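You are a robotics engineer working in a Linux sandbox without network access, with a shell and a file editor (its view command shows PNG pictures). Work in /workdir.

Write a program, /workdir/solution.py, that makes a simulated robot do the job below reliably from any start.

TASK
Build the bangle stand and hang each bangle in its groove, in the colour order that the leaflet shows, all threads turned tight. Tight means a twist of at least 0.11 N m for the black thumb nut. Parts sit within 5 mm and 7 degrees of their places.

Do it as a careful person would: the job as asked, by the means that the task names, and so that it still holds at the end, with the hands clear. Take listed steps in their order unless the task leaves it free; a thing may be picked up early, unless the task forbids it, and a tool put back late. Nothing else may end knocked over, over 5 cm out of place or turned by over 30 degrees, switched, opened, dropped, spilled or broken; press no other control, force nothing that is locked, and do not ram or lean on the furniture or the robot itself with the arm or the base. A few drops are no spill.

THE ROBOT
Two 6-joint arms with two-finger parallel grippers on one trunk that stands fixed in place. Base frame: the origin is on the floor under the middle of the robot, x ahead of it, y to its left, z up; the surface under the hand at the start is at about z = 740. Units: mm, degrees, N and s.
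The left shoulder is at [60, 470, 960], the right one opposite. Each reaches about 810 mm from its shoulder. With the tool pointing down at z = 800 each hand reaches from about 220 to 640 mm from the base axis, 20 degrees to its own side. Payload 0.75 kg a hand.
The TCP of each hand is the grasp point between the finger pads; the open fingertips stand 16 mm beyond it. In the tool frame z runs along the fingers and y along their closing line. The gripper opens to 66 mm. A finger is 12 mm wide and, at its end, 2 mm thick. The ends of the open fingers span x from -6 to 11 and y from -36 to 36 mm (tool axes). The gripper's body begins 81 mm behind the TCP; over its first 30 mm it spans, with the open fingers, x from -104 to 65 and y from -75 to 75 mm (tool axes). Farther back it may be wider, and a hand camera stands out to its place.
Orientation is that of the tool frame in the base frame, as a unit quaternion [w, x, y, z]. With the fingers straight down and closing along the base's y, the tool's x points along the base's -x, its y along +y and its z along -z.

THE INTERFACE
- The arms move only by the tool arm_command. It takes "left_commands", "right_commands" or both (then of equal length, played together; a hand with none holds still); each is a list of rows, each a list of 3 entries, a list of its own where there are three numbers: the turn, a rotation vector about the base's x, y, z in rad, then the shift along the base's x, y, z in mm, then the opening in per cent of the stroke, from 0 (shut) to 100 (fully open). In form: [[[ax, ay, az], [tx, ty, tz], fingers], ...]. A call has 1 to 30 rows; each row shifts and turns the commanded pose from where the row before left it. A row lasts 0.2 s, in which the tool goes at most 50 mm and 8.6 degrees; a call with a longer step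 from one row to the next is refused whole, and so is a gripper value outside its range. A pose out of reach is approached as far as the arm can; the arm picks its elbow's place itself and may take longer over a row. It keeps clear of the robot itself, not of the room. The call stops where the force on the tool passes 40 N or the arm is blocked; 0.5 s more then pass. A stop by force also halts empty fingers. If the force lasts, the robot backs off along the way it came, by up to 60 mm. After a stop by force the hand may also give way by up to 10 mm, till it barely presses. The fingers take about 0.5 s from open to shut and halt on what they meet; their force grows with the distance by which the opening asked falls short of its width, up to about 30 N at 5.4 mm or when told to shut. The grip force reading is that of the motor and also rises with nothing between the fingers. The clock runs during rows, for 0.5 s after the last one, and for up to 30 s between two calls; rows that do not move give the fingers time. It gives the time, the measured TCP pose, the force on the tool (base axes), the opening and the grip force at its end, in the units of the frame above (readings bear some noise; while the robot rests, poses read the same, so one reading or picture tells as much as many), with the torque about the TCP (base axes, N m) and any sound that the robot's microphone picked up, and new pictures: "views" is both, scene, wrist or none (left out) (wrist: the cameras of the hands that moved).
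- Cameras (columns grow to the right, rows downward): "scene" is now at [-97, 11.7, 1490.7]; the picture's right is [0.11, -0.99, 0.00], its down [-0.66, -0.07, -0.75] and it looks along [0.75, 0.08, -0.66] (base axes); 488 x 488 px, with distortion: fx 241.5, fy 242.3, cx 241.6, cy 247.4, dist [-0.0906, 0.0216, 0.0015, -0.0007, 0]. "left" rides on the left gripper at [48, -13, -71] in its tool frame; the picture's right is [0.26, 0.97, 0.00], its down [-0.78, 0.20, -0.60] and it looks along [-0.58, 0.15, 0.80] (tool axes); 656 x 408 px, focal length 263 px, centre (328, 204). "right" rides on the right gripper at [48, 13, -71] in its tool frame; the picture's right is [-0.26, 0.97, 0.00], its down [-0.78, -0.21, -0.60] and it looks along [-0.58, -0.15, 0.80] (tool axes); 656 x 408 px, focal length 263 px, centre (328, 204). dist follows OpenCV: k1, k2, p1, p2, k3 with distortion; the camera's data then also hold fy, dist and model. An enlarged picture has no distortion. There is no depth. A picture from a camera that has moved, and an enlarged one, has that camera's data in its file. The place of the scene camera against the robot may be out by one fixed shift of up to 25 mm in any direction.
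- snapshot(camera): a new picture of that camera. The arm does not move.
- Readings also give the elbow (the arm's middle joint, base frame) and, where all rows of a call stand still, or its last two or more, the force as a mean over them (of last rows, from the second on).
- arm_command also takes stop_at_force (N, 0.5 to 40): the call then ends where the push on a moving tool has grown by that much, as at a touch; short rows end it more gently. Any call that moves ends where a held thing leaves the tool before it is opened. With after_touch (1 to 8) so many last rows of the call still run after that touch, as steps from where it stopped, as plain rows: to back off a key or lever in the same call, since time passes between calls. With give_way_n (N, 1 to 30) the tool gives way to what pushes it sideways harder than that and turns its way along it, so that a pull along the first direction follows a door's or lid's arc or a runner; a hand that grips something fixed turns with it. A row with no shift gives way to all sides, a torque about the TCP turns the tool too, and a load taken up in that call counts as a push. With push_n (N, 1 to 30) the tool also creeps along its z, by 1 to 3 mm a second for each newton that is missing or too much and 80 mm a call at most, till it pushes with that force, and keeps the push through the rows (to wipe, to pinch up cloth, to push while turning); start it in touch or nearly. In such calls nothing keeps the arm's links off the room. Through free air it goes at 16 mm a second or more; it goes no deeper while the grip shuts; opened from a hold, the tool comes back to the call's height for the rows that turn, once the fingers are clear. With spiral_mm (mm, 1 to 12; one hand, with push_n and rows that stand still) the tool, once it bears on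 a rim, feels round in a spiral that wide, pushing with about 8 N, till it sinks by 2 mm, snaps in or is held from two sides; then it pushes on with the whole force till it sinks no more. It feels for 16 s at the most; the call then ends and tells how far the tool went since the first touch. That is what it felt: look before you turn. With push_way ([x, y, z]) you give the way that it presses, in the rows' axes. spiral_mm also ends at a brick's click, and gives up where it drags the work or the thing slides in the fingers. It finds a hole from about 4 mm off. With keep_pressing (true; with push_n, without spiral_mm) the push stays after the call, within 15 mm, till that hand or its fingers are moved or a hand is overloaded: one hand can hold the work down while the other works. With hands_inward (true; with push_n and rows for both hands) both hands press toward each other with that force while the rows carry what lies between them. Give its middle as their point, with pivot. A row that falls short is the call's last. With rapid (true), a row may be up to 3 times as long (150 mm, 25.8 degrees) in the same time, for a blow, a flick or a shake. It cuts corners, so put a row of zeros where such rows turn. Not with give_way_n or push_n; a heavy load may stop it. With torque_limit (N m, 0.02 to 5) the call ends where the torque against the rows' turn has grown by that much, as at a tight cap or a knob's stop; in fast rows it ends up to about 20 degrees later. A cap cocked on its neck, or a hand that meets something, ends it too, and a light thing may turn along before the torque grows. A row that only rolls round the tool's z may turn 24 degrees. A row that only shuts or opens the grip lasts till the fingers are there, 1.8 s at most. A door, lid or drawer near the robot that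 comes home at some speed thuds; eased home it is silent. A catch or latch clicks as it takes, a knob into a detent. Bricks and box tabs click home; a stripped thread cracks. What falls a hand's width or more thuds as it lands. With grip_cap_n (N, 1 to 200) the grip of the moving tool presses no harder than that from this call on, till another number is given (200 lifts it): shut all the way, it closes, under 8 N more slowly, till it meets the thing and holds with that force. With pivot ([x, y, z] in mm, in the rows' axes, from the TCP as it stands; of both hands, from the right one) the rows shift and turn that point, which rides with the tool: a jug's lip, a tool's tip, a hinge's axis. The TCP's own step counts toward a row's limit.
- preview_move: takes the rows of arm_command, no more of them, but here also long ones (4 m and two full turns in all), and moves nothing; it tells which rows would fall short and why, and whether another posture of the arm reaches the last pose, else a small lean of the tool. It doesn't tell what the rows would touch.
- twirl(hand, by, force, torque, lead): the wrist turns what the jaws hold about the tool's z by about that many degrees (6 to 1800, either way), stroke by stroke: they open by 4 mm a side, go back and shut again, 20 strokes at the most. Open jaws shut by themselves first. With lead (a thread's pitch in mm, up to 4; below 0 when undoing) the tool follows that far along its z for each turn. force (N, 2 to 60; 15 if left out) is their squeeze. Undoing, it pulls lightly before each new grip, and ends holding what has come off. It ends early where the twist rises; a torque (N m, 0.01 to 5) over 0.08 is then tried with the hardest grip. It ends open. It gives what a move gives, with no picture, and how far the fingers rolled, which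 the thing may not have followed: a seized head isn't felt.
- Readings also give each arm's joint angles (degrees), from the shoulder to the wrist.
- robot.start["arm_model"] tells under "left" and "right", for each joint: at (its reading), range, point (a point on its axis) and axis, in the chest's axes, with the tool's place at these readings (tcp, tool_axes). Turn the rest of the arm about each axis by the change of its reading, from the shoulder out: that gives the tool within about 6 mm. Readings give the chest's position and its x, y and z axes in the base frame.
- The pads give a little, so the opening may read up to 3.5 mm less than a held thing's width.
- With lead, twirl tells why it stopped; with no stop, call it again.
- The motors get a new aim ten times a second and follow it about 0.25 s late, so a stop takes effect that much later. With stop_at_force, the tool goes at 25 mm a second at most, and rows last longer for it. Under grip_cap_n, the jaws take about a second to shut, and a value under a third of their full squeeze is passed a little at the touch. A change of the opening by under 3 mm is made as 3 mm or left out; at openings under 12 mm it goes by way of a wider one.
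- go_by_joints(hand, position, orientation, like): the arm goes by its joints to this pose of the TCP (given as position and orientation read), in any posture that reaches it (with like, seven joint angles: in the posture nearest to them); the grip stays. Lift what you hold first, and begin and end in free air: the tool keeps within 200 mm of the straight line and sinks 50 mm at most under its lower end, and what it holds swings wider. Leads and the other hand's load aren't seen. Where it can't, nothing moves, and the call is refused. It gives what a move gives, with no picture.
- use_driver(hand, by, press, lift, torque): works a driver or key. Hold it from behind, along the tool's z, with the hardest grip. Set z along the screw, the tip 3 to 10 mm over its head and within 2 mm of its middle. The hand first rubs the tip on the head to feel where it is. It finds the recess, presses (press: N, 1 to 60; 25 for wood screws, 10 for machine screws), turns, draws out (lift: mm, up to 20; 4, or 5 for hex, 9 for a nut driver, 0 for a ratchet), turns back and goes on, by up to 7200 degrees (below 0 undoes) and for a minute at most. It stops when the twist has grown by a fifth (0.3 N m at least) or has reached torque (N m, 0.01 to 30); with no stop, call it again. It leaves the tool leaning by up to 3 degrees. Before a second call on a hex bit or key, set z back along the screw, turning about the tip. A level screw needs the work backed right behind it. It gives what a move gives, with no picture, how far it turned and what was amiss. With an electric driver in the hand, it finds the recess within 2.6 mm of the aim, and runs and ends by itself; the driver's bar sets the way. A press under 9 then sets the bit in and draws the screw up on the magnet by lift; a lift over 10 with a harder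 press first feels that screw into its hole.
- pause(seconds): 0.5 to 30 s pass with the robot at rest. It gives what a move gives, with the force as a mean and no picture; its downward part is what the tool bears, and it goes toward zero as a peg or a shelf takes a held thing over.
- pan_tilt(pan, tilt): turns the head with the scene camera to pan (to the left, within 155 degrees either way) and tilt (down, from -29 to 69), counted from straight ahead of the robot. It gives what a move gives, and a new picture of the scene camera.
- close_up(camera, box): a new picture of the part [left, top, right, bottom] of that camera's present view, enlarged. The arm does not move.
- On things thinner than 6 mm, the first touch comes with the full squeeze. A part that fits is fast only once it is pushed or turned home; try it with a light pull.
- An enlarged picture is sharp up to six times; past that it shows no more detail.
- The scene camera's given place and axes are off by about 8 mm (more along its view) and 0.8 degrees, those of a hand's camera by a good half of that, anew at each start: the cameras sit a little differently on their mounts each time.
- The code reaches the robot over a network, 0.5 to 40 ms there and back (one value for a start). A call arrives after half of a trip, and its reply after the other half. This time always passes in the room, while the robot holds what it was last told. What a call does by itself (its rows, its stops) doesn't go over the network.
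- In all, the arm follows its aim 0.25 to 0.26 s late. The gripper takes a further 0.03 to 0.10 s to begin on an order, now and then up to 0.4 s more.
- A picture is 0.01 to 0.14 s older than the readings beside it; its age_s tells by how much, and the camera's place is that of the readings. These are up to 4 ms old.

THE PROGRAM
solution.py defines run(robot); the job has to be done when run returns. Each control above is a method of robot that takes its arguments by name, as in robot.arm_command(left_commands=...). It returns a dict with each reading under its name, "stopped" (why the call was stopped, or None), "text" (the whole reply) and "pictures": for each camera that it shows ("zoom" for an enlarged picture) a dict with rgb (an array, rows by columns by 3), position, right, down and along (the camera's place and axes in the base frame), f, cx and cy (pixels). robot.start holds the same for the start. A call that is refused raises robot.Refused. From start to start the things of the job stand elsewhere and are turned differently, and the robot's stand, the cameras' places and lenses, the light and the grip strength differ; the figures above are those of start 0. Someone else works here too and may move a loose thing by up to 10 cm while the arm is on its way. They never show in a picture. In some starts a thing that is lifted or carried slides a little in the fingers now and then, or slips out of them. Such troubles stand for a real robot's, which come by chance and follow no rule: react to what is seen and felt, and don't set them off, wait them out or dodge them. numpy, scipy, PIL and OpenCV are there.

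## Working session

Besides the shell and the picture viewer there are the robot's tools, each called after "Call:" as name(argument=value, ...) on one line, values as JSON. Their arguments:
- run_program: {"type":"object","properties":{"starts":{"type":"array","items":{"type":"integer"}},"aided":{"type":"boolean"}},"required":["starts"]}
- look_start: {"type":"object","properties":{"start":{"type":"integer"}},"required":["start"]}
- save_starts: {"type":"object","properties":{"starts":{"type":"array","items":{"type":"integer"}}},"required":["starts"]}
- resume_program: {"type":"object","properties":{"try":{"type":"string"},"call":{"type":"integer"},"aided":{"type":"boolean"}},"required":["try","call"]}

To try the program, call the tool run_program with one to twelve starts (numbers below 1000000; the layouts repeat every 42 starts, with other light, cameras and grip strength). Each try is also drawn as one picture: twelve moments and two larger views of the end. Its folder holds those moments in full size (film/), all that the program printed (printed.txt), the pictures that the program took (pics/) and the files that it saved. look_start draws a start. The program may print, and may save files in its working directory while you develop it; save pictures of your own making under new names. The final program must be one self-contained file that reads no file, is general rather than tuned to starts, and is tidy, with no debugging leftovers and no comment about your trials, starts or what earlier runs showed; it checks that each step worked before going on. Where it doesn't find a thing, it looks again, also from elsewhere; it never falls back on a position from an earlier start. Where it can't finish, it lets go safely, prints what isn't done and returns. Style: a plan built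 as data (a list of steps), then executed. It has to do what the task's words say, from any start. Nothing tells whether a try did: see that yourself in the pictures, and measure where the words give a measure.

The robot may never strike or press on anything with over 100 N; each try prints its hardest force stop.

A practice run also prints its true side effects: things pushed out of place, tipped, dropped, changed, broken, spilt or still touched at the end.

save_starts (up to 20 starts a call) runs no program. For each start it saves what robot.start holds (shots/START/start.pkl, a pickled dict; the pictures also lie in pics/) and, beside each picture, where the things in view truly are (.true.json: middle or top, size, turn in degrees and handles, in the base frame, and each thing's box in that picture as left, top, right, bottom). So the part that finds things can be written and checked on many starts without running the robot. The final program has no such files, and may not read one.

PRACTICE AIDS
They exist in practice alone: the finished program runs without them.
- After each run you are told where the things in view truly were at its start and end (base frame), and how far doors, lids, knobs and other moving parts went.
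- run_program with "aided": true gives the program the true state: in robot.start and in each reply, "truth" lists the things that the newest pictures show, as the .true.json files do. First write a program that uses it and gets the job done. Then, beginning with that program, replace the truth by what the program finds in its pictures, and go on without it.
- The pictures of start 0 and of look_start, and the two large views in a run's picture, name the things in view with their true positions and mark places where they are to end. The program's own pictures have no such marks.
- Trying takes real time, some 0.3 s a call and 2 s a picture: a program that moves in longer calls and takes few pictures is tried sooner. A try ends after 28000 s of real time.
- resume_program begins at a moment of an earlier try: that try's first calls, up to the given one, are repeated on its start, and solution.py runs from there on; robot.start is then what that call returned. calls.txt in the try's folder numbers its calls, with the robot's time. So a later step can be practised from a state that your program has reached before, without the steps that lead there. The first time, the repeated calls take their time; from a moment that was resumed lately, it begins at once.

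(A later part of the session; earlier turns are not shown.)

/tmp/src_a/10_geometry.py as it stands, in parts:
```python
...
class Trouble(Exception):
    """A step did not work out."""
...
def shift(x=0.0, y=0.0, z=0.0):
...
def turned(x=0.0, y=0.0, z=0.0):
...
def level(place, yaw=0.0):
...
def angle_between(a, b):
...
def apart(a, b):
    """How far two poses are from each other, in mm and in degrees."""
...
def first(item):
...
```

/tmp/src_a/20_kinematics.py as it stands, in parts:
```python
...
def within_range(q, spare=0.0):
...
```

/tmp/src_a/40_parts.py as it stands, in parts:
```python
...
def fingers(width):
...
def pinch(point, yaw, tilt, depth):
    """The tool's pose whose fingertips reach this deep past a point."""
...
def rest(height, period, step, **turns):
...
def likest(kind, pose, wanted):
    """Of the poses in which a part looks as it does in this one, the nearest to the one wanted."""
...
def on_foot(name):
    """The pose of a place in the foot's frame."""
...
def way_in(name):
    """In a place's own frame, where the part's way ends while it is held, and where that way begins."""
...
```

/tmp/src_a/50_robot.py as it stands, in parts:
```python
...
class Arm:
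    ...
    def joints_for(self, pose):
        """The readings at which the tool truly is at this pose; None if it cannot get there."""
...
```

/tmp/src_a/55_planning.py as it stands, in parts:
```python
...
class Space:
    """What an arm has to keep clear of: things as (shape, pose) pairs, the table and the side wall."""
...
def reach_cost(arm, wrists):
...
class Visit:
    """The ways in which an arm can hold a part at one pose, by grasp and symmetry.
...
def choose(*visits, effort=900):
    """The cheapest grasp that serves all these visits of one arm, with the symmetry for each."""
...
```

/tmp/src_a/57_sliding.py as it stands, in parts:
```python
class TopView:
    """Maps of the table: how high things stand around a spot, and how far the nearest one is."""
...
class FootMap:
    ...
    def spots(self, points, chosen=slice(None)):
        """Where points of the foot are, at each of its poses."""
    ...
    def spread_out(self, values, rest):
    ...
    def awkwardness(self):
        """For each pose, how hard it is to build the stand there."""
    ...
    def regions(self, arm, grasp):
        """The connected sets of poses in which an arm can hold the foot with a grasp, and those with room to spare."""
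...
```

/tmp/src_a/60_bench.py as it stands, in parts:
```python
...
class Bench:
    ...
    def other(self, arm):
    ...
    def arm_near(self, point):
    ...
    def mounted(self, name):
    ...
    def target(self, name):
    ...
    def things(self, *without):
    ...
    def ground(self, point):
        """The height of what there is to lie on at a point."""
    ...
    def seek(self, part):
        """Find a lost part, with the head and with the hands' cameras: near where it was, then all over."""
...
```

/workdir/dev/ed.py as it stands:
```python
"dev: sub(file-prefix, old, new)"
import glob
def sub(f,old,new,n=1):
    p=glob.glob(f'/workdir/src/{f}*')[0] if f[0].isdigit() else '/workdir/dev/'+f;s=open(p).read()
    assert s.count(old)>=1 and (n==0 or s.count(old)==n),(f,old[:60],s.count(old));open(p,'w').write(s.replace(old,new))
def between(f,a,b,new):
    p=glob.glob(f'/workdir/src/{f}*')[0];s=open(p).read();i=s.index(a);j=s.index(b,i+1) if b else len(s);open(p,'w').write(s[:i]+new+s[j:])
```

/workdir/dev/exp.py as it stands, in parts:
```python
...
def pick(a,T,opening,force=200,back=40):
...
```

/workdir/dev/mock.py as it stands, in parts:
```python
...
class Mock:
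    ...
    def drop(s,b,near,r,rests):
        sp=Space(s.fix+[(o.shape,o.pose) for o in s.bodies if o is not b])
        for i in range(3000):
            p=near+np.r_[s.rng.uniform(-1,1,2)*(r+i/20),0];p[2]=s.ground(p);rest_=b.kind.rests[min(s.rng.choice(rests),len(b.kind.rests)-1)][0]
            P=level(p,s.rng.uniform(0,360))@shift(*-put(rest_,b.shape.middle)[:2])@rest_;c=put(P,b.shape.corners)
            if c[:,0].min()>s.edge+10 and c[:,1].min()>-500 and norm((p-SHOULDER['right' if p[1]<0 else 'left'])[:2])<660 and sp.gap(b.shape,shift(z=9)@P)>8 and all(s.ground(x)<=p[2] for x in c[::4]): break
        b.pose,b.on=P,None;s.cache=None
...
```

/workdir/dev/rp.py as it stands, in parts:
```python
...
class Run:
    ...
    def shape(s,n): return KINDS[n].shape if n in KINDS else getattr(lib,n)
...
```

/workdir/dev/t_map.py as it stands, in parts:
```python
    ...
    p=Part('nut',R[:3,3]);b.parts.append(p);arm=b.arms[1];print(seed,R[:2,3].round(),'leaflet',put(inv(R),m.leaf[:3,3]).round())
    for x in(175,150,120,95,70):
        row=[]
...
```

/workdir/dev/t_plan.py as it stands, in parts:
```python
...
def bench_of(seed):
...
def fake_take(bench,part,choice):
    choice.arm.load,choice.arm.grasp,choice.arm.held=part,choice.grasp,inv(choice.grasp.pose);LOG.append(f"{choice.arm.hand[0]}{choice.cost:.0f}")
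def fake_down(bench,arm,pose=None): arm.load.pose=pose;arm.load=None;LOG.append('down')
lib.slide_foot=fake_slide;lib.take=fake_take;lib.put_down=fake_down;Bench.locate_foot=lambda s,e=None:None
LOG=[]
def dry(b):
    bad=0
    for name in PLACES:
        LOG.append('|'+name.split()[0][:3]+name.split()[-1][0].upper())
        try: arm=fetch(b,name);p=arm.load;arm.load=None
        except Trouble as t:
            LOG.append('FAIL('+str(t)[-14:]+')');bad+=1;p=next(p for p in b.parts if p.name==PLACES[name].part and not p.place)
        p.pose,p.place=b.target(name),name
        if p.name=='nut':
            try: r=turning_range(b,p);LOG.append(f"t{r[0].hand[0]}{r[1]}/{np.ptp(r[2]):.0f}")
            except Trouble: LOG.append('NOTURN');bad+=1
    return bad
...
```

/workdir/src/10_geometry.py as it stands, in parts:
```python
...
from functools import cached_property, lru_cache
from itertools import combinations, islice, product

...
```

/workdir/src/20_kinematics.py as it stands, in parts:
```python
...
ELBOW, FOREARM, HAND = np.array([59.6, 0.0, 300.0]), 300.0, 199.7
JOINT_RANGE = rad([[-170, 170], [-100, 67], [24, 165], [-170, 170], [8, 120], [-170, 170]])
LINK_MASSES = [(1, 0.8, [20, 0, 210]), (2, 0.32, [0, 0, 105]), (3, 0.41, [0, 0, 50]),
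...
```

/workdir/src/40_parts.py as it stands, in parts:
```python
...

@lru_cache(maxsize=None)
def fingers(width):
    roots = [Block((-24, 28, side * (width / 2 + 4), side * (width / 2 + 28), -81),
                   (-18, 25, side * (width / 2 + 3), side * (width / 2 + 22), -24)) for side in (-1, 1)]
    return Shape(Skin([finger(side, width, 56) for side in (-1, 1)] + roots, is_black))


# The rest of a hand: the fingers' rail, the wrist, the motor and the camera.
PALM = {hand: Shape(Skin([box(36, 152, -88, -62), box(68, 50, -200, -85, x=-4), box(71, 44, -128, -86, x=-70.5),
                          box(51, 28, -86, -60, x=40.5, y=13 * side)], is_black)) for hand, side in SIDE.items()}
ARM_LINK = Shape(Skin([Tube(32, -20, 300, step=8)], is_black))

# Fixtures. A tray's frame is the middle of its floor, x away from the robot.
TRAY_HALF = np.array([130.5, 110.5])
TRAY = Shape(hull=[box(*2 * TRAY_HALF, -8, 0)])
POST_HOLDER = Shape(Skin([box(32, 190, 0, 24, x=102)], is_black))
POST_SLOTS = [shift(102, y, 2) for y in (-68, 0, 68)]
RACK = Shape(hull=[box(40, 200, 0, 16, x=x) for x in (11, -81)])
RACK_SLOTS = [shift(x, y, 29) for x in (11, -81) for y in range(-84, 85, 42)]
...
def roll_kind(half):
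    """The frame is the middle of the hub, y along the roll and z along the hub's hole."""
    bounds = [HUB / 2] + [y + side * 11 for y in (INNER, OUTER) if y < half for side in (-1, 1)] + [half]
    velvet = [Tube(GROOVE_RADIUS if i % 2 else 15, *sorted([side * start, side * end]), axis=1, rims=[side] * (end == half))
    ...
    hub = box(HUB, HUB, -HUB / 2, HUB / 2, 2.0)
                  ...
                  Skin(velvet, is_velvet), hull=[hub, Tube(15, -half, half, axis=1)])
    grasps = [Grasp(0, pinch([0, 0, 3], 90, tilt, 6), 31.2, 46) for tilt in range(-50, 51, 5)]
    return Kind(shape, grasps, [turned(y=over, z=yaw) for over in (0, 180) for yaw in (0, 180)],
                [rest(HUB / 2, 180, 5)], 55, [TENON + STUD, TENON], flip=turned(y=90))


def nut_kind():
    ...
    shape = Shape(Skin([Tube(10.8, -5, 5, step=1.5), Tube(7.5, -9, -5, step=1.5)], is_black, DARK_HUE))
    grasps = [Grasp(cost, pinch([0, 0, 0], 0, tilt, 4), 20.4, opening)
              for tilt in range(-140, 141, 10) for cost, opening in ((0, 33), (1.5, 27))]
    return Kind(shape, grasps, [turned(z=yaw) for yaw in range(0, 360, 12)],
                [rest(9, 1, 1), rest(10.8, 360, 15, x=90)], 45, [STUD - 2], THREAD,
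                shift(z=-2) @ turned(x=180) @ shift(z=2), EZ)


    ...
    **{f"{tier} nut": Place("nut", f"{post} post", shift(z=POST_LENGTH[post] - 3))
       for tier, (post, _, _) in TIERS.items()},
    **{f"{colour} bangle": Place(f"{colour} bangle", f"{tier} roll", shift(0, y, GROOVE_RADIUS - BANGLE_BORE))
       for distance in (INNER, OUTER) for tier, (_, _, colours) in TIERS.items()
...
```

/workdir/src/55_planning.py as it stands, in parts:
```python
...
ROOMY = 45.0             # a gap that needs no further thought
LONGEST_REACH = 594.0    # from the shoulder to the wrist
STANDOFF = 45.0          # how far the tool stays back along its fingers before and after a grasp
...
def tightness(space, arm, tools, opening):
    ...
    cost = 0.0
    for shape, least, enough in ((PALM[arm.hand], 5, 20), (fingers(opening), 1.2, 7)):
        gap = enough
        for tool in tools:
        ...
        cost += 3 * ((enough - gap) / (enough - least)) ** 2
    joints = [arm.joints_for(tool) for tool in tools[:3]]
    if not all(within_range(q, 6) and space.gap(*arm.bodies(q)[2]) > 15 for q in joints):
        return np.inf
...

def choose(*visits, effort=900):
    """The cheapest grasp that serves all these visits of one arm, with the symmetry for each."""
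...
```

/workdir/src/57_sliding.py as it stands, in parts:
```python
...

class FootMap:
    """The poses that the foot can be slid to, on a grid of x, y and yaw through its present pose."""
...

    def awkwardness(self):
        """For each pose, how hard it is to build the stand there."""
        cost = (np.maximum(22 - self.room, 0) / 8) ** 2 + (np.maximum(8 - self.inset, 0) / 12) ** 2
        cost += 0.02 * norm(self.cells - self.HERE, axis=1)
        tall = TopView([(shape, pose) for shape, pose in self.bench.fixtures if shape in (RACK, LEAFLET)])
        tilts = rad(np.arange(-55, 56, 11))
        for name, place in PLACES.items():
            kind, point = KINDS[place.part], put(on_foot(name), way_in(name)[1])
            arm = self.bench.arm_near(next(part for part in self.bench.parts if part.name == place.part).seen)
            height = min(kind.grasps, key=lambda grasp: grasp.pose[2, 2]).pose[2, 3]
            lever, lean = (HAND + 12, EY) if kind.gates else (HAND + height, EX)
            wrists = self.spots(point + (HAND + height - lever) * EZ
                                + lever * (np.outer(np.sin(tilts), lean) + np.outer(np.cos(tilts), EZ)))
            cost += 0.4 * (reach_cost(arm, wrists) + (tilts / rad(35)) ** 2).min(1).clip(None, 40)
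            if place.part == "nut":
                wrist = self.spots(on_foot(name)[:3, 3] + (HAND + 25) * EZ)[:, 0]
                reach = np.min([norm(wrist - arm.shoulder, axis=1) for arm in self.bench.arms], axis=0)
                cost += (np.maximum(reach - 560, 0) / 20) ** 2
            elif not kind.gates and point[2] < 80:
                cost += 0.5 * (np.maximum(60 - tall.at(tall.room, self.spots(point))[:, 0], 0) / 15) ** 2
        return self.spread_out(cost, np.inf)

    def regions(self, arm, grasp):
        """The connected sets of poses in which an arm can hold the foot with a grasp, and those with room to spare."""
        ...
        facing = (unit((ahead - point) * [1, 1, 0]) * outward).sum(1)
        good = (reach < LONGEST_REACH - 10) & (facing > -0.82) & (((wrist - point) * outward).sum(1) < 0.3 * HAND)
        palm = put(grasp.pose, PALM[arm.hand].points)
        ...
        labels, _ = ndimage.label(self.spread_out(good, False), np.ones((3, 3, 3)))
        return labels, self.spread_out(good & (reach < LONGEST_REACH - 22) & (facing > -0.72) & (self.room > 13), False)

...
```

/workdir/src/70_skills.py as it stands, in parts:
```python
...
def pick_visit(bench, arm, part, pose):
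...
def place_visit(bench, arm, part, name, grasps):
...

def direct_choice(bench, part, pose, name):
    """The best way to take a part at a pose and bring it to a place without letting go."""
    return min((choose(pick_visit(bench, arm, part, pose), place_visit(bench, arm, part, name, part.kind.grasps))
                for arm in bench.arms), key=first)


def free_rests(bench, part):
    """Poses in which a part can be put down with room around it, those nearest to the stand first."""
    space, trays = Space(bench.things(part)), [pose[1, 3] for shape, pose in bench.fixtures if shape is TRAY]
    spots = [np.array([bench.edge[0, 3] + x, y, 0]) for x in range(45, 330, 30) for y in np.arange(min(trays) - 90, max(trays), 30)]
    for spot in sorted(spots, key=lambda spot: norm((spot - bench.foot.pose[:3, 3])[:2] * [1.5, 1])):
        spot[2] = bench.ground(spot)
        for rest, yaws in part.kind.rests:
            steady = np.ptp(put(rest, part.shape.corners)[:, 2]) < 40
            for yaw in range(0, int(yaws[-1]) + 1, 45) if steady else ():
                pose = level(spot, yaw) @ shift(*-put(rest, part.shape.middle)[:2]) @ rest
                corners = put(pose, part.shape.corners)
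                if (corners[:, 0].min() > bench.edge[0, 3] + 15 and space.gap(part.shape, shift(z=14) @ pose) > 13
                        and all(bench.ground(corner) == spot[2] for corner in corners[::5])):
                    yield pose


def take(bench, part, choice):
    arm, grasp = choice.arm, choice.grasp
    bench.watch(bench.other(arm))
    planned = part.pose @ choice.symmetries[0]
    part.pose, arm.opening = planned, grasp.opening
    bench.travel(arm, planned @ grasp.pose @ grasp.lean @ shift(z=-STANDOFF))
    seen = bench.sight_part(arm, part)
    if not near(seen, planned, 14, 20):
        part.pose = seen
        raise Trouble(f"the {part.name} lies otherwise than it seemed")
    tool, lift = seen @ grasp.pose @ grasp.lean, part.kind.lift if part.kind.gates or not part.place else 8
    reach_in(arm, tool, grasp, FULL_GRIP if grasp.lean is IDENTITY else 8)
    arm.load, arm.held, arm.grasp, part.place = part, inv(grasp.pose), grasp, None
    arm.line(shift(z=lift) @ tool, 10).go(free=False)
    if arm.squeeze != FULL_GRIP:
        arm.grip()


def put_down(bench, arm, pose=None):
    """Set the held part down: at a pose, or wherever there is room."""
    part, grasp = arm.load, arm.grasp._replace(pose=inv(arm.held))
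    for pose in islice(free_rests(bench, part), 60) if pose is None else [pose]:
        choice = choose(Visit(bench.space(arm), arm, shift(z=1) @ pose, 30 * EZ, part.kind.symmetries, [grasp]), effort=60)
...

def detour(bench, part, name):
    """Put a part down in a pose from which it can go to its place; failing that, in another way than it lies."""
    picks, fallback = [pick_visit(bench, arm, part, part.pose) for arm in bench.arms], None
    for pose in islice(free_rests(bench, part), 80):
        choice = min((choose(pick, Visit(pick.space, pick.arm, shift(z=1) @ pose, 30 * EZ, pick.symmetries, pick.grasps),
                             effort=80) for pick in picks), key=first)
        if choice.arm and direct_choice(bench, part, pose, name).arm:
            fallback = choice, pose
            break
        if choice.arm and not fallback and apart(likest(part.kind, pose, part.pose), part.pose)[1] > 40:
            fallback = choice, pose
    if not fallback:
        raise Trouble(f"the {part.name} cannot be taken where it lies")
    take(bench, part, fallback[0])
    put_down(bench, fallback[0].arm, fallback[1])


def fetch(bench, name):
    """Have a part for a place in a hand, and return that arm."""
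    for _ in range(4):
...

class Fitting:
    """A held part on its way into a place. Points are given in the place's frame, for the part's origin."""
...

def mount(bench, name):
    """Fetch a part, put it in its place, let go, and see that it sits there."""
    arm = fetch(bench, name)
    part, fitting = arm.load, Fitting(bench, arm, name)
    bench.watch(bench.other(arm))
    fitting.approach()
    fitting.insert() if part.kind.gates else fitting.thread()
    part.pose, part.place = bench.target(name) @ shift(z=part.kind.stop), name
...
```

```bash
cd /workdir/dev; python - <<'E'
from ed import *
sub('20','[[-170, 170], [-100, 67], [24, 165], [-170, 170], [8, 120], [-170, 170]]','[[-173, 173], [-100, 68], [19, 165], [-173, 173], [8, 122], [-173, 173]]')
sub('55','LONGEST_REACH = 594.0','LONGEST_REACH = 602.0')
sub('55','((PALM[arm.hand], 5, 20), (fingers(opening), 1.2, 7))','((PALM[arm.hand], 2, 20), (fingers(opening), 1.2, 7))')
sub('55','if not all(within_range(q, 6) and space','if not all(within_range(q, 4) and space')
sub('55','def choose(*visits, effort=900):','def choose(*visits, effort=4000):')
sub('57','reach < LONGEST_REACH - 10','reach < LONGEST_REACH - 14');sub('57','reach < LONGEST_REACH - 22','reach < LONGEST_REACH - 26')
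between('57','    def awkwardness(self):','    def regions(','''    def awkwardness(self):
        """For each pose, how hard it is to build the stand there."""
        cost = (np.maximum(22 - self.room, 0) / 8) ** 2 + (np.maximum(8 - self.inset, 0) / 12) ** 2
        cost += 0.02 * norm(self.cells - self.HERE, axis=1)
        tall = TopView([(shape, pose) for shape, pose in self.bench.fixtures if shape in (RACK, LEAFLET)])
        for name, place in PLACES.items():
            if place.part == "nut":
                wrist = self.spots(on_foot(name)[:3, 3] + (HAND + 25) * EZ)[:, 0]
                reach = np.min([norm(wrist - arm.shoulder, axis=1) for arm in self.bench.arms], axis=0)
                cost += (np.maximum(reach - 560, 0) / 25) ** 2
                continue
            arm = self.bench.arm_near(next(part for part in self.bench.parts if part.name == place.part).seen)
            ways = [slant + reach_cost(arm, self.spots(wrists)).max(1) for slant, wrists in wrist_places(name)]
            cost += 0.4 * np.min(ways, axis=0).clip(None, 25)
            point = put(on_foot(name), way_in(name)[1])
            if "bangle" in name and point[2] < 80:
                cost += 0.5 * (np.maximum(60 - tall.at(tall.room, self.spots(point))[:, 0], 0) / 15) ** 2
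        return self.spread_out(cost, np.inf)

''')
sub('57','class FootMap:','''@lru_cache(maxsize=None)
def wrist_places(name):
    """The ways to hold a part that the stand leaves room for: the cost of the slant, and the wrist's two places."""
    kind, stand, ways = KINDS[PLACES[name].part], shift(z=FOOT_TOP), {}
    built = [(KINDS[PLACES[other].part].shape, stand @ on_foot(other)) for other in takewhile(name.__ne__, PLACES)]
    space = Space([(FOOT, stand)] + built)
    for grasp, symmetry in product(kind.grasps, kind.symmetries):
        tools = stand @ on_foot(name) @ np.array([shift(*point) for point in way_in(name)]) @ symmetry @ grasp.pose
        slant, wrists = angle_between(tools[0, :3, 2], -EZ), (tools @ shift(z=-HAND))[:, :3, 3] - FOOT_TOP * EZ
        key = tuple((wrists[0] / 25).round())
        if grasp.cost == 0 and slant < 62 and key not in ways:
            if min(space.gap(body, tool) - least for tool in tools
                   for body, least in ((PALM["left"], 8), (fingers(grasp.opening), 2))) > 0:
                ways[key] = (slant / 35) ** 2, wrists
    return list(ways.values())


class FootMap:''')
sub('10','import combinations, islice, product','import combinations, islice, product, takewhile')
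between('40','    grasps = [Grasp(0, pinch([0, 0, 3], 90, tilt, 6)','    return Kind(shape, grasps, [turned(y=over','''    grasps = [Grasp(cost, pinch([0, 0, height], 90, tilt, 6), 31.2, opening)
              for tilt in range(-50, 51, 5) for cost, height, opening in ((0, 3, 46), (1.5, 10, 40))]
    grasps += [Grasp(6, turned(y=roll) @ pinch([0, y, 0], 90, tilt, 5), 29.0, 42)
               for y in (-25, 25) for roll in range(-90, 91, 15) for tilt in (-20, 0, 20)]
''')
between('40','    grasps = [Grasp(cost, pinch([0, 0, 0], 0, tilt, 4)','                [rest(9, 1, 1)','''    grasps = [Grasp(cost, pinch([0, 0, height], 0, tilt, 4), 20.4, opening)
              for tilt in range(-140, 141, 5) for cost, height, opening in ((0, 0, 33), (1.5, 2, 28))]
    grasps += [Grasp(4, shift(z=-2) @ turned(x=x) @ pinch([0, 0, 0], 0, 0, 3), 13.2, 25) for x in (-90, 90)]
    return Kind(shape, grasps, [turned(z=yaw) for yaw in range(0, 360, 8)],
''')
between('70','def detour(','def fetch(','''def detour(bench, part, name):
    """Put a part down in a pose from which it can go to its place; failing that, in another way than it lies."""
    picks, fallback = [pick_visit(bench, arm, part, part.pose) for arm in bench.arms], None
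    picks = [pick for pick in picks if choose(pick).arm]
    for pose in islice(free_rests(bench, part), 80 if picks else 0):
        choice = min((choose(pick, Visit(pick.space, pick.arm, shift(z=1) @ pose, 30 * EZ, pick.symmetries, pick.grasps),
                             effort=150) for pick in picks), key=first)
        if choice.arm and direct_choice(bench, part, pose, name).arm:
            fallback = choice, pose
            break
        if choice.arm and not fallback and apart(likest(part.kind, pose, part.pose), part.pose)[1] > 40:
            fallback = choice, pose
    if not fallback:
        raise Trouble(f"the {part.name} cannot be taken where it lies")
    take(bench, part, fallback[0])
    put_down(bench, fallback[0].arm, fallback[1])


''')
sub('mock.py',"norm((p-SHOULDER['right' if p[1]<0 else 'left'])[:2])<660 and","(r>100 or norm((p-SHOULDER['right' if p[1]<0 else 'left'])[:2])<660) and (r<100 or (np.abs(put(inv(s.trays[1]),p)[:2]-[25,0])<[135,145]).all()) and")
E
(timeout 550 python t_map.py 6 7 15 > /tmp/p1.txt 2>&1 &  timeout 550 python t_plan.py -b 6 14 15 22 27 29 12 > /tmp/p2.txt 2>&1; wait); cat /tmp/p1.txt /tmp/p2.txt | cut -c1-500
```

```text
6 [ 592. -315.] leaflet [241.  44.  -8.]
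   175 776: inf 767: inf 757: inf 747: inf 738: inf 731: inf 725: inf 721: inf
   150 753: inf 744: inf 733: inf 723: inf 714: inf 706: inf 701: inf 696: 5.9
   120 725: inf 716: inf 705: inf 694: inf 685: inf 677: inf    .        .    
   95 703: 4.4 693: inf 682: 5.5 670: 4.8 660: 4.2    .        .        .    
   70 680: 4.7 670: inf 658: 5.1 646: inf 636: inf 628: 6.2 621: 3.9 617: 3.8
7 [ 526. -221.] leaflet [254.  44.  -8.]
   175 743: inf 733: inf 722: inf 710: 5.7 700: 3.7 692: 3.8 685: 3.4 680: 3.1
   150 721: inf 710: inf 699: 6.4 687: 4.7 676: 3.4 667: 3.0 660: 2.7 655: 2.5
   120 694: 3.6 683: inf 671: 4.0 658: 4.4 647: 3.6 638: 3.5    .        .    
   95 671: 3.1 660: inf 648: 3.1 635: 2.6 624: 2.1    .        .        .    
   70 649: 2.5 638: inf 625: 3.1 611: 3.7 600: 2.8 590: 2.1 582: 1.5 576: 1.5
15 [ 564. -314.] leaflet [241.  90.  -8.]
   175 744: inf 734: inf 722: inf 709: 5.4 699: 3.6 689: 3.7 682: 3.2 676: 2.9
   150 722: inf 711: 7.1 699: 6.3 686: 4.6 675: 3.4 665: 2.9 657: 2.6 651: 2.3
   120 695: 3.7 684: inf 671: 4.1 658: 4.3 646: 3.4 636: 3.3    .        .    
   95 673: 3.0 662: inf 648: 3.2 635: 2.5 622: 2.0    .        .        .    
   70 651: 2.6 639: 7.9 626: 3.1 611: 3.7 599: 2.7 588: 2.0 579: 1.4 572: 1.3
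6 e380 ok cpu 4+2 [598, -60]2 best[478.0, -50.0, 77.0] 28.5 rF>[558, -70]17 rF>[478, -50]77|sigS r7|shoP l6 down r12|midP l2|talP l2|lowR l11|midR l2|topR l1|lowN r3 tr0/300|midN r5 tr12/90|topN r8 tl18/120|oraB r0|yelB r0|bluB r0|purB r1|whiB r0|blaB r2|redB r0|greB r0|teaB r0|pinB r1
14 e330 ok cpu 3+2 [553, -17]82 best[403.0, -27.0, 90.0] 10.7 rF>[403, -27]90|sigS r1|shoP l2|midP l2|talP l1|lowR l10|midR l2|topR l1|lowN r1 tr0/300|midN r3 tr0/300|topN r4 tl0/300|oraB r0|yelB r0|bluB r0|purB r0|whiB r0|blaB r1|redB r0|greB r0|teaB r0|pinB r0
15 e330 ok cpu 3+2 [551, -56]20 best[411.0, -36.0, 88.0] 11.4 rF>[411, -36]88|sigS r2|shoP l3|midP l1|talP l1|lowR l10|midR l2|topR l0|lowN r2 tr0/300|midN r13 tr0/300|topN r15 tl0/300|oraB r0|yelB r0|bluB r0|purB r0|whiB r0|blaB r1|redB r0|greB r0|teaB r0|pinB r0
22 e330 BAD cpu 3+4 [552, -26]172 best[502.0, 24.0, 60.0] 29.3 lB>[542, 4]150 lB>[502, 24]60|sigS r2|shoP l2|midP l2|talP l1|lowR l2|midR l2|topR l1|lowN r2 tr6/180|midN r11 tl18/120|topN FAIL( where it lies) tl18/90|oraB r0|yelB r0|bluB r0|purB r0|whiB r1|blaB r2|redB r0|greB r0|teaB r0|pinB r0
27 e330 ok cpu 3+2 [545, -28]-21 best[405.0, -18.0, 92.0] 16.8 lF>[525, -48]2 rF>[405, -18]92|sigS r2|shoP l3|midP l2|talP l2|lowR l9|midR l2|topR l1|lowN r1 tr0/300|midN r2 tr12/120|topN r8 tl0/300|oraB r0|yelB r0|bluB r0|purB r1|whiB r0|blaB r2|redB r0|greB r0|teaB r0|pinB r1
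29 e330 ok cpu 4+2 [570, 82]-2 best[410.0, 22.0, 88.0] 11.1 lF>[420, 32]80|sigS r3|shoP l2|midP l2|talP l1|lowR l2|midR l2|topR l0|lowN r3 tr0/300|midN r5 tl0/300|topN r6 tl0/300|oraB r0|yelB r0|bluB r0|purB r1|whiB r0|blaB r2|redB r0|greB r0|teaB r0|pinB r1
12 e330 ok cpu 2+2 [550, 16]175 best[420.0, 46.0, 85.0] 10.1 lB>[420, 46]85|sigS r3|shoP l2|midP l2|talP l1|lowR l2|midR l2|topR l4|lowN r2 tr0/300|midN r6 tl0/300|topN r8 tl0/300|oraB r0|yelB r0|bluB r0|purB r1|whiB r0|blaB r3|redB r0|greB r0|teaB r0|pinB r1
```

```bash
cd /workdir/dev; python - <<'E'
from ed import *
between('55','    for shape, least, enough in ((PALM','    joints = [arm.joints_for(tool) for tool in tools[:3]]','''    for shape, enough in ((PALM[arm.hand], 20), (fingers(opening), 7)):
        gap = enough
        for tool in tools:
            gap = min(gap, space.gap(shape, tool))
            if gap < enough / 25:
                return np.inf
        cost += 0.8 * (enough / gap - 1)
''')
sub('40','((0, 0, 33), (1.5, 2, 28))','((0, 0, 33), (1.5, 2, 28), (4, 5, 28))')
sub('t_map.py','(175,150,120,95,70)','(170,145,120,95,70)')
E
(timeout 550 python t_map.py 6 27 > /tmp/p1.txt 2>&1 &  timeout 550 python t_plan.py 7 11 22 31 35 36 > /tmp/p2.txt 2>&1; wait); cat /tmp/p1.txt /tmp/p2.txt | cut -c1-500
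```

```text
6 [ 592. -315.] leaflet [241.  44.  -8.]
   170 771: inf 762: inf 752: inf 742: inf 733: inf 726: inf 720: inf 716:10.8
   145 748: inf 739: inf 729: inf 718: inf 709: inf 701: inf 696:13.0 691: 6.9
   120 725: inf 716: inf 705:10.7 694: inf 685:13.5 677:17.8    .        .    
   95 703: 4.0 693: inf 682: 5.5 670: 4.4 660: 3.7    .        .        .    
   70 680: 4.3 670:13.1 658: 4.7 646:15.7 636:12.9 628: 8.0 621: 3.4 617: 3.3
27 [ 533. -305.] leaflet [248.  29.  -8.]
   170 725: inf 715: inf 704: 5.4 693: 3.2 683: 2.6 675: 2.4 668: 2.2 663: 2.1
   145 703: 3.7 692: 3.5 681: 6.0 669: 3.7 659: 2.8 650: 2.2 644: 1.8 639: 1.6
   120 680: 2.6 670:14.8 658: 2.8 645: 3.1 635: 2.4 626: 2.5    .        .    
   95 658: 2.1 647:18.1 635: 2.2 622: 1.8 611: 1.6    .        .        .    
   70 636: 1.7 624: 6.4 612: 1.9 598: 2.3 587: 1.9 577: 1.7 570: 1.2 564: 0.7
7 e330 BAD cpu 5+5 [595, 85]-106 lF>[495, 35]-16 rF>[425, 35]82|sigS r3|shoP l2|midP l2|talP l1|lowR l2|midR l2|topR l0|lowN r1 tr0/300|midN r5 tl0/300|topN FAIL( where it lies) tl0/300|oraB r0|yelB r0|bluB r0|purB r1|whiB r0|blaB r2|redB r0|greB r0|teaB r0|pinB r1
11 e330 ok cpu 3+3 [560, -19]-12 rF>[430, 21]78|sigS r3|shoP l2|midP l2|talP l1|lowR l2|midR l2|topR l0|lowN r1 tr0/300|midN r7 tl0/300|topN r16 tl0/300|oraB r0|yelB r0|bluB r0|purB r1|whiB r0|blaB r2|redB r0|greB r0|teaB r0|pinB r1
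22 e330 BAD cpu 3+5 [552, -26]172 lB>[542, 4]150 lB>[502, 24]60|sigS r2|shoP l2|midP l2|talP l1|lowR l2|midR l2|topR l1|lowN r2 tr6/180|midN r12 tl18/120|topN FAIL( where it lies) tl18/90|oraB r0|yelB r0|bluB r0|purB r0|whiB r1|blaB r2|redB r0|greB r0|teaB r0|pinB r0
31 e330 BAD cpu 3+8 [548, 73]-5 lF>[438, 33]70|sigS r5|shoP l2|midP l2|talP l1|lowR l2|midR l2|topR l0|lowN r6 tr0/300|midN FAIL( where it lies) tl6/150|topN FAIL( where it lies) tl0/300|oraB r0|yelB r0|bluB r0|purB r1|whiB r0|blaB r2|redB r0|greB r0|teaB r0|pinB r0
35 e330 ok cpu 3+2 [558, 53]11 lF>[428, 53]78|sigS r2|shoP l2|midP l2|talP l1|lowR l2|midR l2|topR l0|lowN r2 tr0/300|midN r6 tl0/300|topN r6 tl0/300|oraB r0|yelB r0|bluB r0|purB r1|whiB r0|blaB r2|redB r0|greB r0|teaB r0|pinB r1
36 e330 ok cpu 2+2 [552, -110]-12 rF>[412, -30]86|sigS r1|shoP l3|midP l2|talP l2|lowR l5|midR l2|topR l1|lowN r2 tr0/300|midN r2 tr0/300|topN r7 tl0/300|oraB r0|yelB r0|bluB r0|purB r0|whiB r0|blaB r1|redB r0|greB r0|teaB r0|pinB r0
```

```bash
cd /workdir/dev; python - <<'E'
from ed import *
sub('t_plan.py',"LOG.append('FAIL('+str(t)[-14:]+')');bad+=1;p=next(p for p in b.parts if p.name==PLACES[name].part and not p.place)","bad+=1;p=next(p for p in b.parts if p.name==PLACES[name].part and not p.place);R=[q for s,q in b.fixtures if s is TRAY][1];LOG.append(f'FAIL({str(t)[-8:]} tray{put(inv(R),p.pose[:3,3]).round()} foot{put(inv(b.foot.pose),p.pose[:3,3]).round()} ax{p.pose[:3,2].round(1)} d{norm((p.pose[:3,3]-b.arms[1].shoulder)[:2]):.0f} pick {choose(pick_visit(b,b.arms[1],p,p.pose)).cost:.1f})')")
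E
(timeout 550 python t_plan.py 7 22 31 49 53 54 56 57 > /tmp/p1.txt 2>&1 &  timeout 550 python t_plan.py 64 69 71 73 77 78 48 > /tmp/p2.txt 2>&1; wait); cat /tmp/p1.txt /tmp/p2.txt | sed -e 's/|sigS.*|lowN/|lowN/' -e 's/|oraB.*//' | cut -c1-500
```

```text
7 e330 BAD cpu 5+5 [595, 85]-106 lF>[495, 35]-16 rF>[425, 35]82|lowN r1 tr0/300|midN r5 tl0/300|topN FAIL( it lies tray[128.  87.  11.] foot[-116. -234.   -5.] ax[0.2 1.  0. ] d675 pick 8.0) tl0/300
22 e330 BAD cpu 3+6 [552, -26]172 lB>[542, 4]150 lB>[502, 24]60|lowN r2 tr6/180|midN r12 tl18/120|topN FAIL( it lies tray[ 58. -30.  11.] foot[-214. -238.   -5.] ax[-0.2  1.   0. ] d561 pick 6.7) tl18/90
31 e330 BAD cpu 3+9 [548, 73]-5 lF>[438, 33]70|lowN r6 tr0/300|midN FAIL( it lies tray[69. 66.  9.] foot[-128. -224.   -7.] ax[0. 0. 1.] d641 pick 11.5) tl6/150|topN FAIL( it lies tray[ 62. -63.   9.] foot[-250. -263.   -7.] ax[0. 0. 1.] d584 pick 3.4) tl0/300
49 e330 BAD cpu 4+6 [595, 85]-106 lF>[465, 45]-16 rF>[425, 35]82|lowN r3 tr0/300|midN r5 tl0/300|topN FAIL( it lies tray[ 28. 131.   1.] foot[-104. -125.  -15.] ax[0. 0. 1.] d606 pick 3.3) tl0/300
53 e330 ok cpu 3+3 [560, -19]-12 rF>[430, 21]78|lowN r1 tr0/300|midN r3 tl0/300|topN r6 tl0/300
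54 e330 BAD cpu 3+6 [550, 16]175 lB>[440, 36]92 rF>[450, 56]63|lowN r1 tr12/120|midN r4 tl6/180|topN FAIL( it lies tray[ 156. -102.    1.] foot[-216. -392.  -15.] ax[0. 0. 1.] d668 pick 2.2) tl6/180
56 e330 BAD cpu 2+7 [553, -17]82 rF>[423, 3]82|lowN r1 tr0/300|midN r4 tl6/180|topN FAIL( it lies tray[ 58. -19.   9.] foot[-286. -187.   -7.] ax[0. 0. 1.] d541 pick 4.2) tl0/300
57 e330 ok cpu 2+2 [551, -56]20 rF>[421, -46]80|lowN r2 tr0/300|midN r3 tr0/300|topN r4 tl12/150
64 e330 BAD cpu 3+4 [552, -26]172 lB>[542, 14]142 lB>[502, 24]60|lowN r3 tr6/150|midN r7 tl18/60|topN FAIL( it lies tray[100.  66.  11.] foot[-110. -224.   -5.] ax[-0.4  0.9  0. ] d637 pick inf) tl18/60
69 e330 ok cpu 2+2 [545, -28]-21 rF>[415, -38]84|lowN r1 tr0/300|midN r3 tr6/150|topN r11 tl0/300
71 e330 ok cpu 3+2 [570, 82]-2 lF>[420, 12]80|lowN r3 tr0/300|midN r5 tl0/300|topN r20 tl0/300
73 e330 BAD cpu 3+6 [548, 73]-5 lF>[438, 53]70|lowN r2 tr0/300|midN r11 tl0/300|topN FAIL( it lies tray[78. 65.  9.] foot[-144. -239.   -7.] ax[0. 0. 1.] d633 pick 3.1) tl0/300
77 e330 BAD cpu 3+9 [558, 53]11 lF>[448, 63]64|lowN r1 tl6/180|midN FAIL( it lies tray[93. 36. 11.] foot[-130. -268.   -5.] ax[0.8 0.6 0. ] d648 pick 4.7) tl0/300|topN FAIL( it lies tray[ -7. 136.   1.] foot[ -88. -133.  -15.] ax[0. 0. 1.] d618 pick 6.2) tl0/300
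78 e330 ok cpu 2+2 [552, -110]-12 rF>[412, -30]86|lowN r1 tr0/300|midN r6 tr6/150|topN r7 tl0/300
48 e380 BAD cpu 3+8 [598, -60]2 rF>[588, -70]10 rF>[458, -60]92|lowN r14 tr0/300|midN FAIL( it lies tray[67. 55. 11.] foot[-207. -194.   -5.] ax[-0.5  0.8  0. ] d628 pick 9.6) tr6/150|topN FAIL( it lies tray[142. 133.   1.] foot[-132. -272.  -15.] ax[0. 0. 1.] d727 pick inf) tl12/90
```

```bash
cd /workdir/dev; python - <<'E'
from ed import *
between('70','def direct_choice(','def take(','''def direct_choice(bench, part, pose, name):
    """The best way to take a part at a pose and bring it to a place without letting go."""
    return min((choose(pick_visit(bench, arm, part, pose), place_visit(bench, arm, part, name, part.kind.grasps))
                for arm in bench.arms), key=first)


def stepping_stones(bench, name):
    """Free places of the same sort, where a part can be taken anew by either hand."""
    return [other for other, place in PLACES.items()
            if other != name and other.endswith(name.split()[-1]) and KINDS[place.part].gates
            and bench.mounted(place.parent) and not bench.mounted(other)]


def best_move(bench, part, name):
    """The cost of bringing a part to its place, and the grasp and the place to begin with."""
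    choice = direct_choice(bench, part, part.pose, name)
    moves = [(choice.cost, part, choice, name)]
    for stone in stepping_stones(bench, name) if choice.cost > 8 else ():
        choice = direct_choice(bench, part, part.pose, stone)
        if choice.arm:
            onward = direct_choice(bench, part, bench.target(stone) @ shift(z=part.kind.stop), name)
            moves.append((choice.cost + onward.cost + 2, part, choice, stone))
    return min(moves, key=first)


def free_rests(bench, part):
    """Poses in which a part can be put down with room around it, those nearest to the stand first."""
    space, trays = Space(bench.things(part)), [pose[1, 3] for shape, pose in bench.fixtures if shape is TRAY]
    spots = [np.array([bench.edge[0, 3] + x, y, 0])
             for x in range(45, 330, 40) for y in np.arange(min(trays) - 170, max(trays) + 100, 40)]
    spots = [spot + bench.ground(spot) * EZ for spot in spots if bench.ground(spot) < FOOT_TOP and spot[1] > WALL_Y + 90]
    spots.sort(key=lambda spot: norm((spot - bench.foot.pose[:3, 3])[:2] * [2, 1]))
    for (rest, yaws), spot in product(part.kind.rests, spots):
        steady = np.ptp(put(rest, part.shape.corners)[:, 2]) < 40
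        for yaw in range(0, int(yaws[-1]) + 1, 60) if steady else ():
            pose = level(spot, yaw) @ shift(*-put(rest, part.shape.middle)[:2]) @ rest
            corners = put(pose, part.shape.corners)
            if (corners[:, 0].min() > bench.edge[0, 3] + 15 and space.gap(part.shape, shift(z=14) @ pose) > 13
                    and all(bench.ground(corner) == spot[2] for corner in corners[::5])):
                yield pose


''')
sub('70','for pose in islice(free_rests(bench, part), 60) if pose is None else [pose]:','for pose in free_rests(bench, part) if pose is None else [pose]:')
between('70','def detour(','class Fitting','''def detour(bench, parts, name):
    """Put a part down in a pose from which it can go to its place; failing that, in another way than it lies."""
    options = []
    for part in parts:
        picks = [pick for arm in bench.arms if choose(pick := pick_visit(bench, arm, part, part.pose)).arm]
        goals = [place_visit(bench, arm, part, goal, part.kind.grasps)
                 for goal in [name] + stepping_stones(bench, name) for arm in bench.arms]
        for pose in free_rests(bench, part) if picks else ():
            rests = [Visit(pick.space, pick.arm, shift(z=1) @ pose, 30 * EZ, pick.symmetries, pick.grasps) for pick in picks]
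            choice = min((choose(pick, rest, effort=100) for pick, rest in zip(picks, rests)), key=first)
            if choice.arm:
                again = {arm: pick_visit(bench, arm, part, pose) for arm in bench.arms}
                onward = min(choose(again[goal.arm], goal, effort=150).cost for goal in goals)
                changed = apart(likest(part.kind, pose, part.pose), part.pose)[1] > 40
                options.append((choice.cost + min(onward, 50 if changed else 100), part, choice, pose))
                if onward < 7 or sum(option[0] < 50 for option in options) > 12:
                    break
    if not options:
        raise Trouble(f"the {parts[0].name} cannot be taken where it lies")
    _, part, choice, pose = min(options, key=first)
    take(bench, part, choice)
    put_down(bench, choice.arm, pose)


def fetch(bench, name):
    """Have a part for a place in a hand, and return that arm."""
    for _ in range(5):
        holder = next((arm for arm in bench.arms if arm.load), None)
        if holder:
            return holder
        finished = list(takewhile(name.__ne__, PLACES))
        parts = [part for part in bench.parts if part.name == PLACES[name].part and part.place not in finished]
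        for part in parts:
            if part.pose is None:
                bench.seek(part)
        parts = [part for part in parts if part.place == name] or [part for part in parts if part.pose is not None]
        if not parts:
            raise Trouble(f"the {PLACES[name].part} is nowhere to be seen")
        _, part, choice, goal = min((best_move(bench, part, name) for part in parts), key=first)
        if not choice.arm:
            detour(bench, parts, name)
            continue
        take(bench, part, choice)
        if goal != name:
            seat(bench, choice.arm, goal)
    raise Trouble(f"there is no way to bring the {PLACES[name].part} to its place")


''')
sub('70','''def mount(bench, name):
    """Fetch a part, put it in its place, let go, and see that it sits there."""
    arm = fetch(bench, name)
''','''def mount(bench, name):
    seat(bench, fetch(bench, name), name)


def seat(bench, arm, name):
    """Put the held part in a place, let go, and see that it sits there."""
''')
sub('40','''       for tier, (post, _, _) in TIERS.items()},
    **{f"{colour} bangle"''','''       for tier, (post, _, _) in reversed(TIERS.items())},
    **{f"{colour} bangle"''')
sub('40','[rest(9, 1, 1), rest(10.8, 360, 15, x=90)]','[rest(9, 1, 1), rest(10.8, 360, 15, x=90), rest(5, 1, 1, x=180)]')
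sub('t_plan.py',"lib.slide_foot=","def fake_seat(bench,arm,name): p=arm.load;arm.load=None;p.pose,p.place=bench.target(name)@shift(z=p.kind.stop),name;LOG.append('via '+name[:3])\nlib.seat=fake_seat;lib.slide_foot=")
sub('t_plan.py',"p=next(p for p in b.parts if p.name==PLACES[name].part and not p.place)","p=[p for p in b.parts if p.name==PLACES[name].part and not p.place or p.place in list(PLACES)[list(PLACES).index(name):]][0]")
sub('t_plan.py',"choice.arm.load,choice.arm.grasp","part.place=None;choice.arm.load,choice.arm.grasp")
E
(timeout 570 python t_plan.py 7 22 31 49 54 56 14 15 > /tmp/p1.txt 2>&1 &  timeout 570 python t_plan.py 64 73 77 48 6 27 > /tmp/p2.txt 2>&1; wait); cat /tmp/p1.txt /tmp/p2.txt | sed -e 's/|oraB.*//' | cut -c1-500
```

```text
7 e330 ok cpu 4+8 [595, 85]-106 lF>[495, 35]-16 rF>[425, 35]82|sigS r3|shoP l2|midP l2|talP l1|lowR l2|midR l2|topR l0|topN r6 tl0/300|midN r5 tl0/300|lowN r10 down r6 tr0/300
22 e330 ok cpu 3+12 [552, -26]172 lB>[542, 4]150 lB>[502, 24]60|sigS r2|shoP l2|midP l2|talP l1|lowR l2|midR l2|topR l1|topN r2 via low l1 tl18/90|midN r12 tl18/120|lowN r8 down r5 tr6/180
31 e330 ok cpu 3+9 [548, 73]-5 lF>[438, 33]70|sigS r5|shoP l2|midP l2|talP l1|lowR l2|midR l2|topR l0|topN r6 tl0/300|midN r12 via low l1 tl6/150|lowN r14 tr0/300
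49 e330 ok cpu 4+5 [595, 85]-106 lF>[465, 45]-16 rF>[425, 35]82|sigS r3|shoP l2|midP l2|talP l0|lowR l2|midR l2|topR l0|topN r6 tl0/300|midN r3 tl0/300|lowN r4 tr0/300
54 e330 ok cpu 3+7 [550, 16]175 lB>[440, 36]92 rF>[450, 56]63|sigS r6|shoP l2|midP l2|talP l1|lowR l2|midR l2|topR l5|topN r1 via low l1 tl6/180|midN r4 tl6/180|lowN r3 tr12/120
56 e330 ok cpu 2+8 [553, -17]82 rF>[423, 3]82|sigS r1|shoP l2|midP l2|talP l1|lowR l2|midR l2|topR l0|topN r1 via low l2 tl0/300|midN r4 tl6/180|lowN r2 tr0/300
14 e330 ok cpu 2+4 [553, -17]82 rF>[403, -27]90|sigS r1|shoP l2|midP l2|talP l1|lowR l2 via mid r2|midR l2|topR l1|topN r3 tl0/300|midN r2 tr0/300|lowN r2 tr0/300
15 e330 ok cpu 2+7 [551, -56]20 rF>[411, -36]88|sigS r2|shoP l3|midP l1|talP l1|lowR l2 via mid r2|midR l2|topR l0|topN r3 tl0/300|midN r10 via low r0 tr0/300|lowN r13 tr0/300
64 e330 BAD cpu 3+9 [552, -26]172 lB>[542, 14]142 lB>[502, 24]60|sigS r2|shoP l2|midP l2|talP l1|lowR l2|midR l2|topR l2|topN r7 tl18/60|midN r3 via low l2 tl18/60|lowN FAIL( it lies tray[100.  66.  11.] foot[-110. -224.   -5.] ax[-0.4  0.9  0. ] d637 pick inf) tr6/150
73 e330 ok cpu 3+9 [548, 73]-5 lF>[438, 53]70|sigS r3|shoP l2|midP l2|talP l1|lowR l2|midR l2|topR l0|topN r2 via low l1 tl0/300|midN r4 via low l1 tl0/300|lowN r8 tr0/300
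77 e330 ok cpu 3+14 [558, 53]11 lF>[448, 63]64|sigS r5|shoP l2|midP l2|talP l1|lowR l2|midR l2|topR l0|topN r1 via low l1 tl0/300|midN r5 via low l1 tl0/300|lowN r5 down r6 tl6/180
48 e380 BAD cpu 3+12 [598, -60]2 rF>[588, -70]10 rF>[458, -60]92|sigS r5|shoP l2 via mid r1|midP l2|talP l2|lowR l2 via top r4|midR l6|topR l2|topN r15 tl12/90|midN r9 down r5 tr6/150|lowN FAIL( it lies tray[142. 133.   1.] foot[-132. -272.  -15.] ax[0. 0. 1.] d727 pick inf) tr0/300
6 e380 ok cpu 3+4 [598, -60]2 rF>[558, -70]17 rF>[478, -50]77|sigS r7|shoP l2 via mid r1|midP l2|talP l2|lowR l2 via mid r3|midR l3|topR l1|topN r5 tl18/120|midN r5 tr12/90|lowN r6 tr0/300
27 e330 ok cpu 3+5 [545, -28]-21 lF>[525, -48]2 rF>[405, -18]92|sigS r2|shoP l3|midP l2|talP l2|lowR l2 via mid r2|midR l2|topR l1|topN r4 tl0/300|midN r3 tr12/120|lowN r1 tr0/300
```

```bash
cd /workdir/dev; python - <<'E'
from t_plan import *
m,b=bench_of(64);b.foot.pose=level([502,24,764],60);b.parts=[p for p in b.parts if p.name!='sign']
R=m.trays[1];p=next(p for p in b.parts if p.name=='nut' and norm(put(inv(R),p.pose[:3,3])[:2]-[100,66])<3);b.parts=[q for q in b.parts if q.name!='nut' or q is p]
arm=b.arms[1];v=pick_visit(b,arm,p,p.pose);print((v.cost<np.inf).sum(),(v.cost<8).sum())
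for g in(-1,-2):
  for s in np.argsort(v.cost[g])[:5]:
    t=v.tools[g,s];T=[t,shift(*v.way)@t,t@shift(z=-45)];print(g,s,round(v.cost[g,s],1),t[:3,2].round(2),t[:3,0].round(1),[round(v.space.gap(PALM['right'],x),1) for x in T],[round(v.space.gap(fingers(25),x),1) for x in T],None if (q:=arm.joints_for(t)) is None else deg(q).round())
E
```

```text
1865 1319
-1 19 4.5 [ 0.43  0.19 -0.88] [-0.8 -0.4 -0.5] [np.float64(-8.5), np.float64(24.3), np.float64(22.5)] [np.float64(5.8), np.float64(27.5), np.float64(14.0)] [25. 54. 65. -1. 32.  1.]
-1 18 4.8 [ 0.54  0.24 -0.81] [-0.7 -0.3 -0.6] [np.float64(-10.9), np.float64(14.8), np.float64(12.6)] [np.float64(1.0), np.float64(24.6), np.float64(8.2)] [26. 51. 74. -4. 18.  4.]
-1 20 5.0 [ 0.31  0.14 -0.94] [-0.9 -0.4 -0.3] [np.float64(0.2), np.float64(35.1), np.float64(34.0)] [np.float64(6.3), np.float64(29.4), np.float64(20.1)] [25. 59. 52.  0. 48.  0.]
-1 17 5.2 [ 0.63  0.29 -0.72] [-0.7 -0.3 -0.7] [np.float64(-11.6), np.float64(4.7), np.float64(7.9)] [np.float64(0.4), np.float64(19.9), np.float64(1.5)] [ 26.  50.  82. -24.   4.  24.]
-1 16 5.7 [ 0.72  0.32 -0.62] [-0.6 -0.3 -0.8] [np.float64(-8.5), np.float64(-4.4), np.float64(5.0)] [np.float64(-1.7), np.float64(15.6), np.float64(-3.6)] [  26.   50.   87. -165.    9.  165.]
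-2 42 4.4 [ 0.37  0.17 -0.91] [0.8 0.4 0.4] [np.float64(8.5), np.float64(43.2), np.float64(31.3)] [np.float64(6.0), np.float64(31.4), np.float64(19.7)] [  25.   55.   61.   -0.   39. -179.]
-2 41 4.6 [ 0.48  0.22 -0.85] [0.8 0.3 0.5] [np.float64(-2.8), np.float64(26.2), np.float64(17.9)] [np.float64(4.5), np.float64(28.6), np.float64(11.8)] [  26.   52.   72.   -2.   24. -177.]
-2 40 5.0 [ 0.59  0.26 -0.77] [0.7 0.3 0.6] [np.float64(-10.9), np.float64(17.2), np.float64(-1.4)] [np.float64(0.5), np.float64(24.2), np.float64(7.8)] [  26.   50.   80.   -9.   10. -171.]
-2 39 5.4 [ 0.68  0.3  -0.67] [0.6 0.3 0.7] [np.float64(-14.7), np.float64(6.7), np.float64(-19.5)] [np.float64(-1.1), np.float64(18.7), np.float64(-0.9)] [  26.   50.   86. -148.    4.  -32.]
-2 43 5.5 [ 0.25  0.11 -0.96] [0.9 0.4 0.3] [np.float64(20.8), 45.0, 45.0] [np.float64(6.5), np.float64(33.2), np.float64(26.8)] [ 25.  61.  47.   0.  55. 180.]
```

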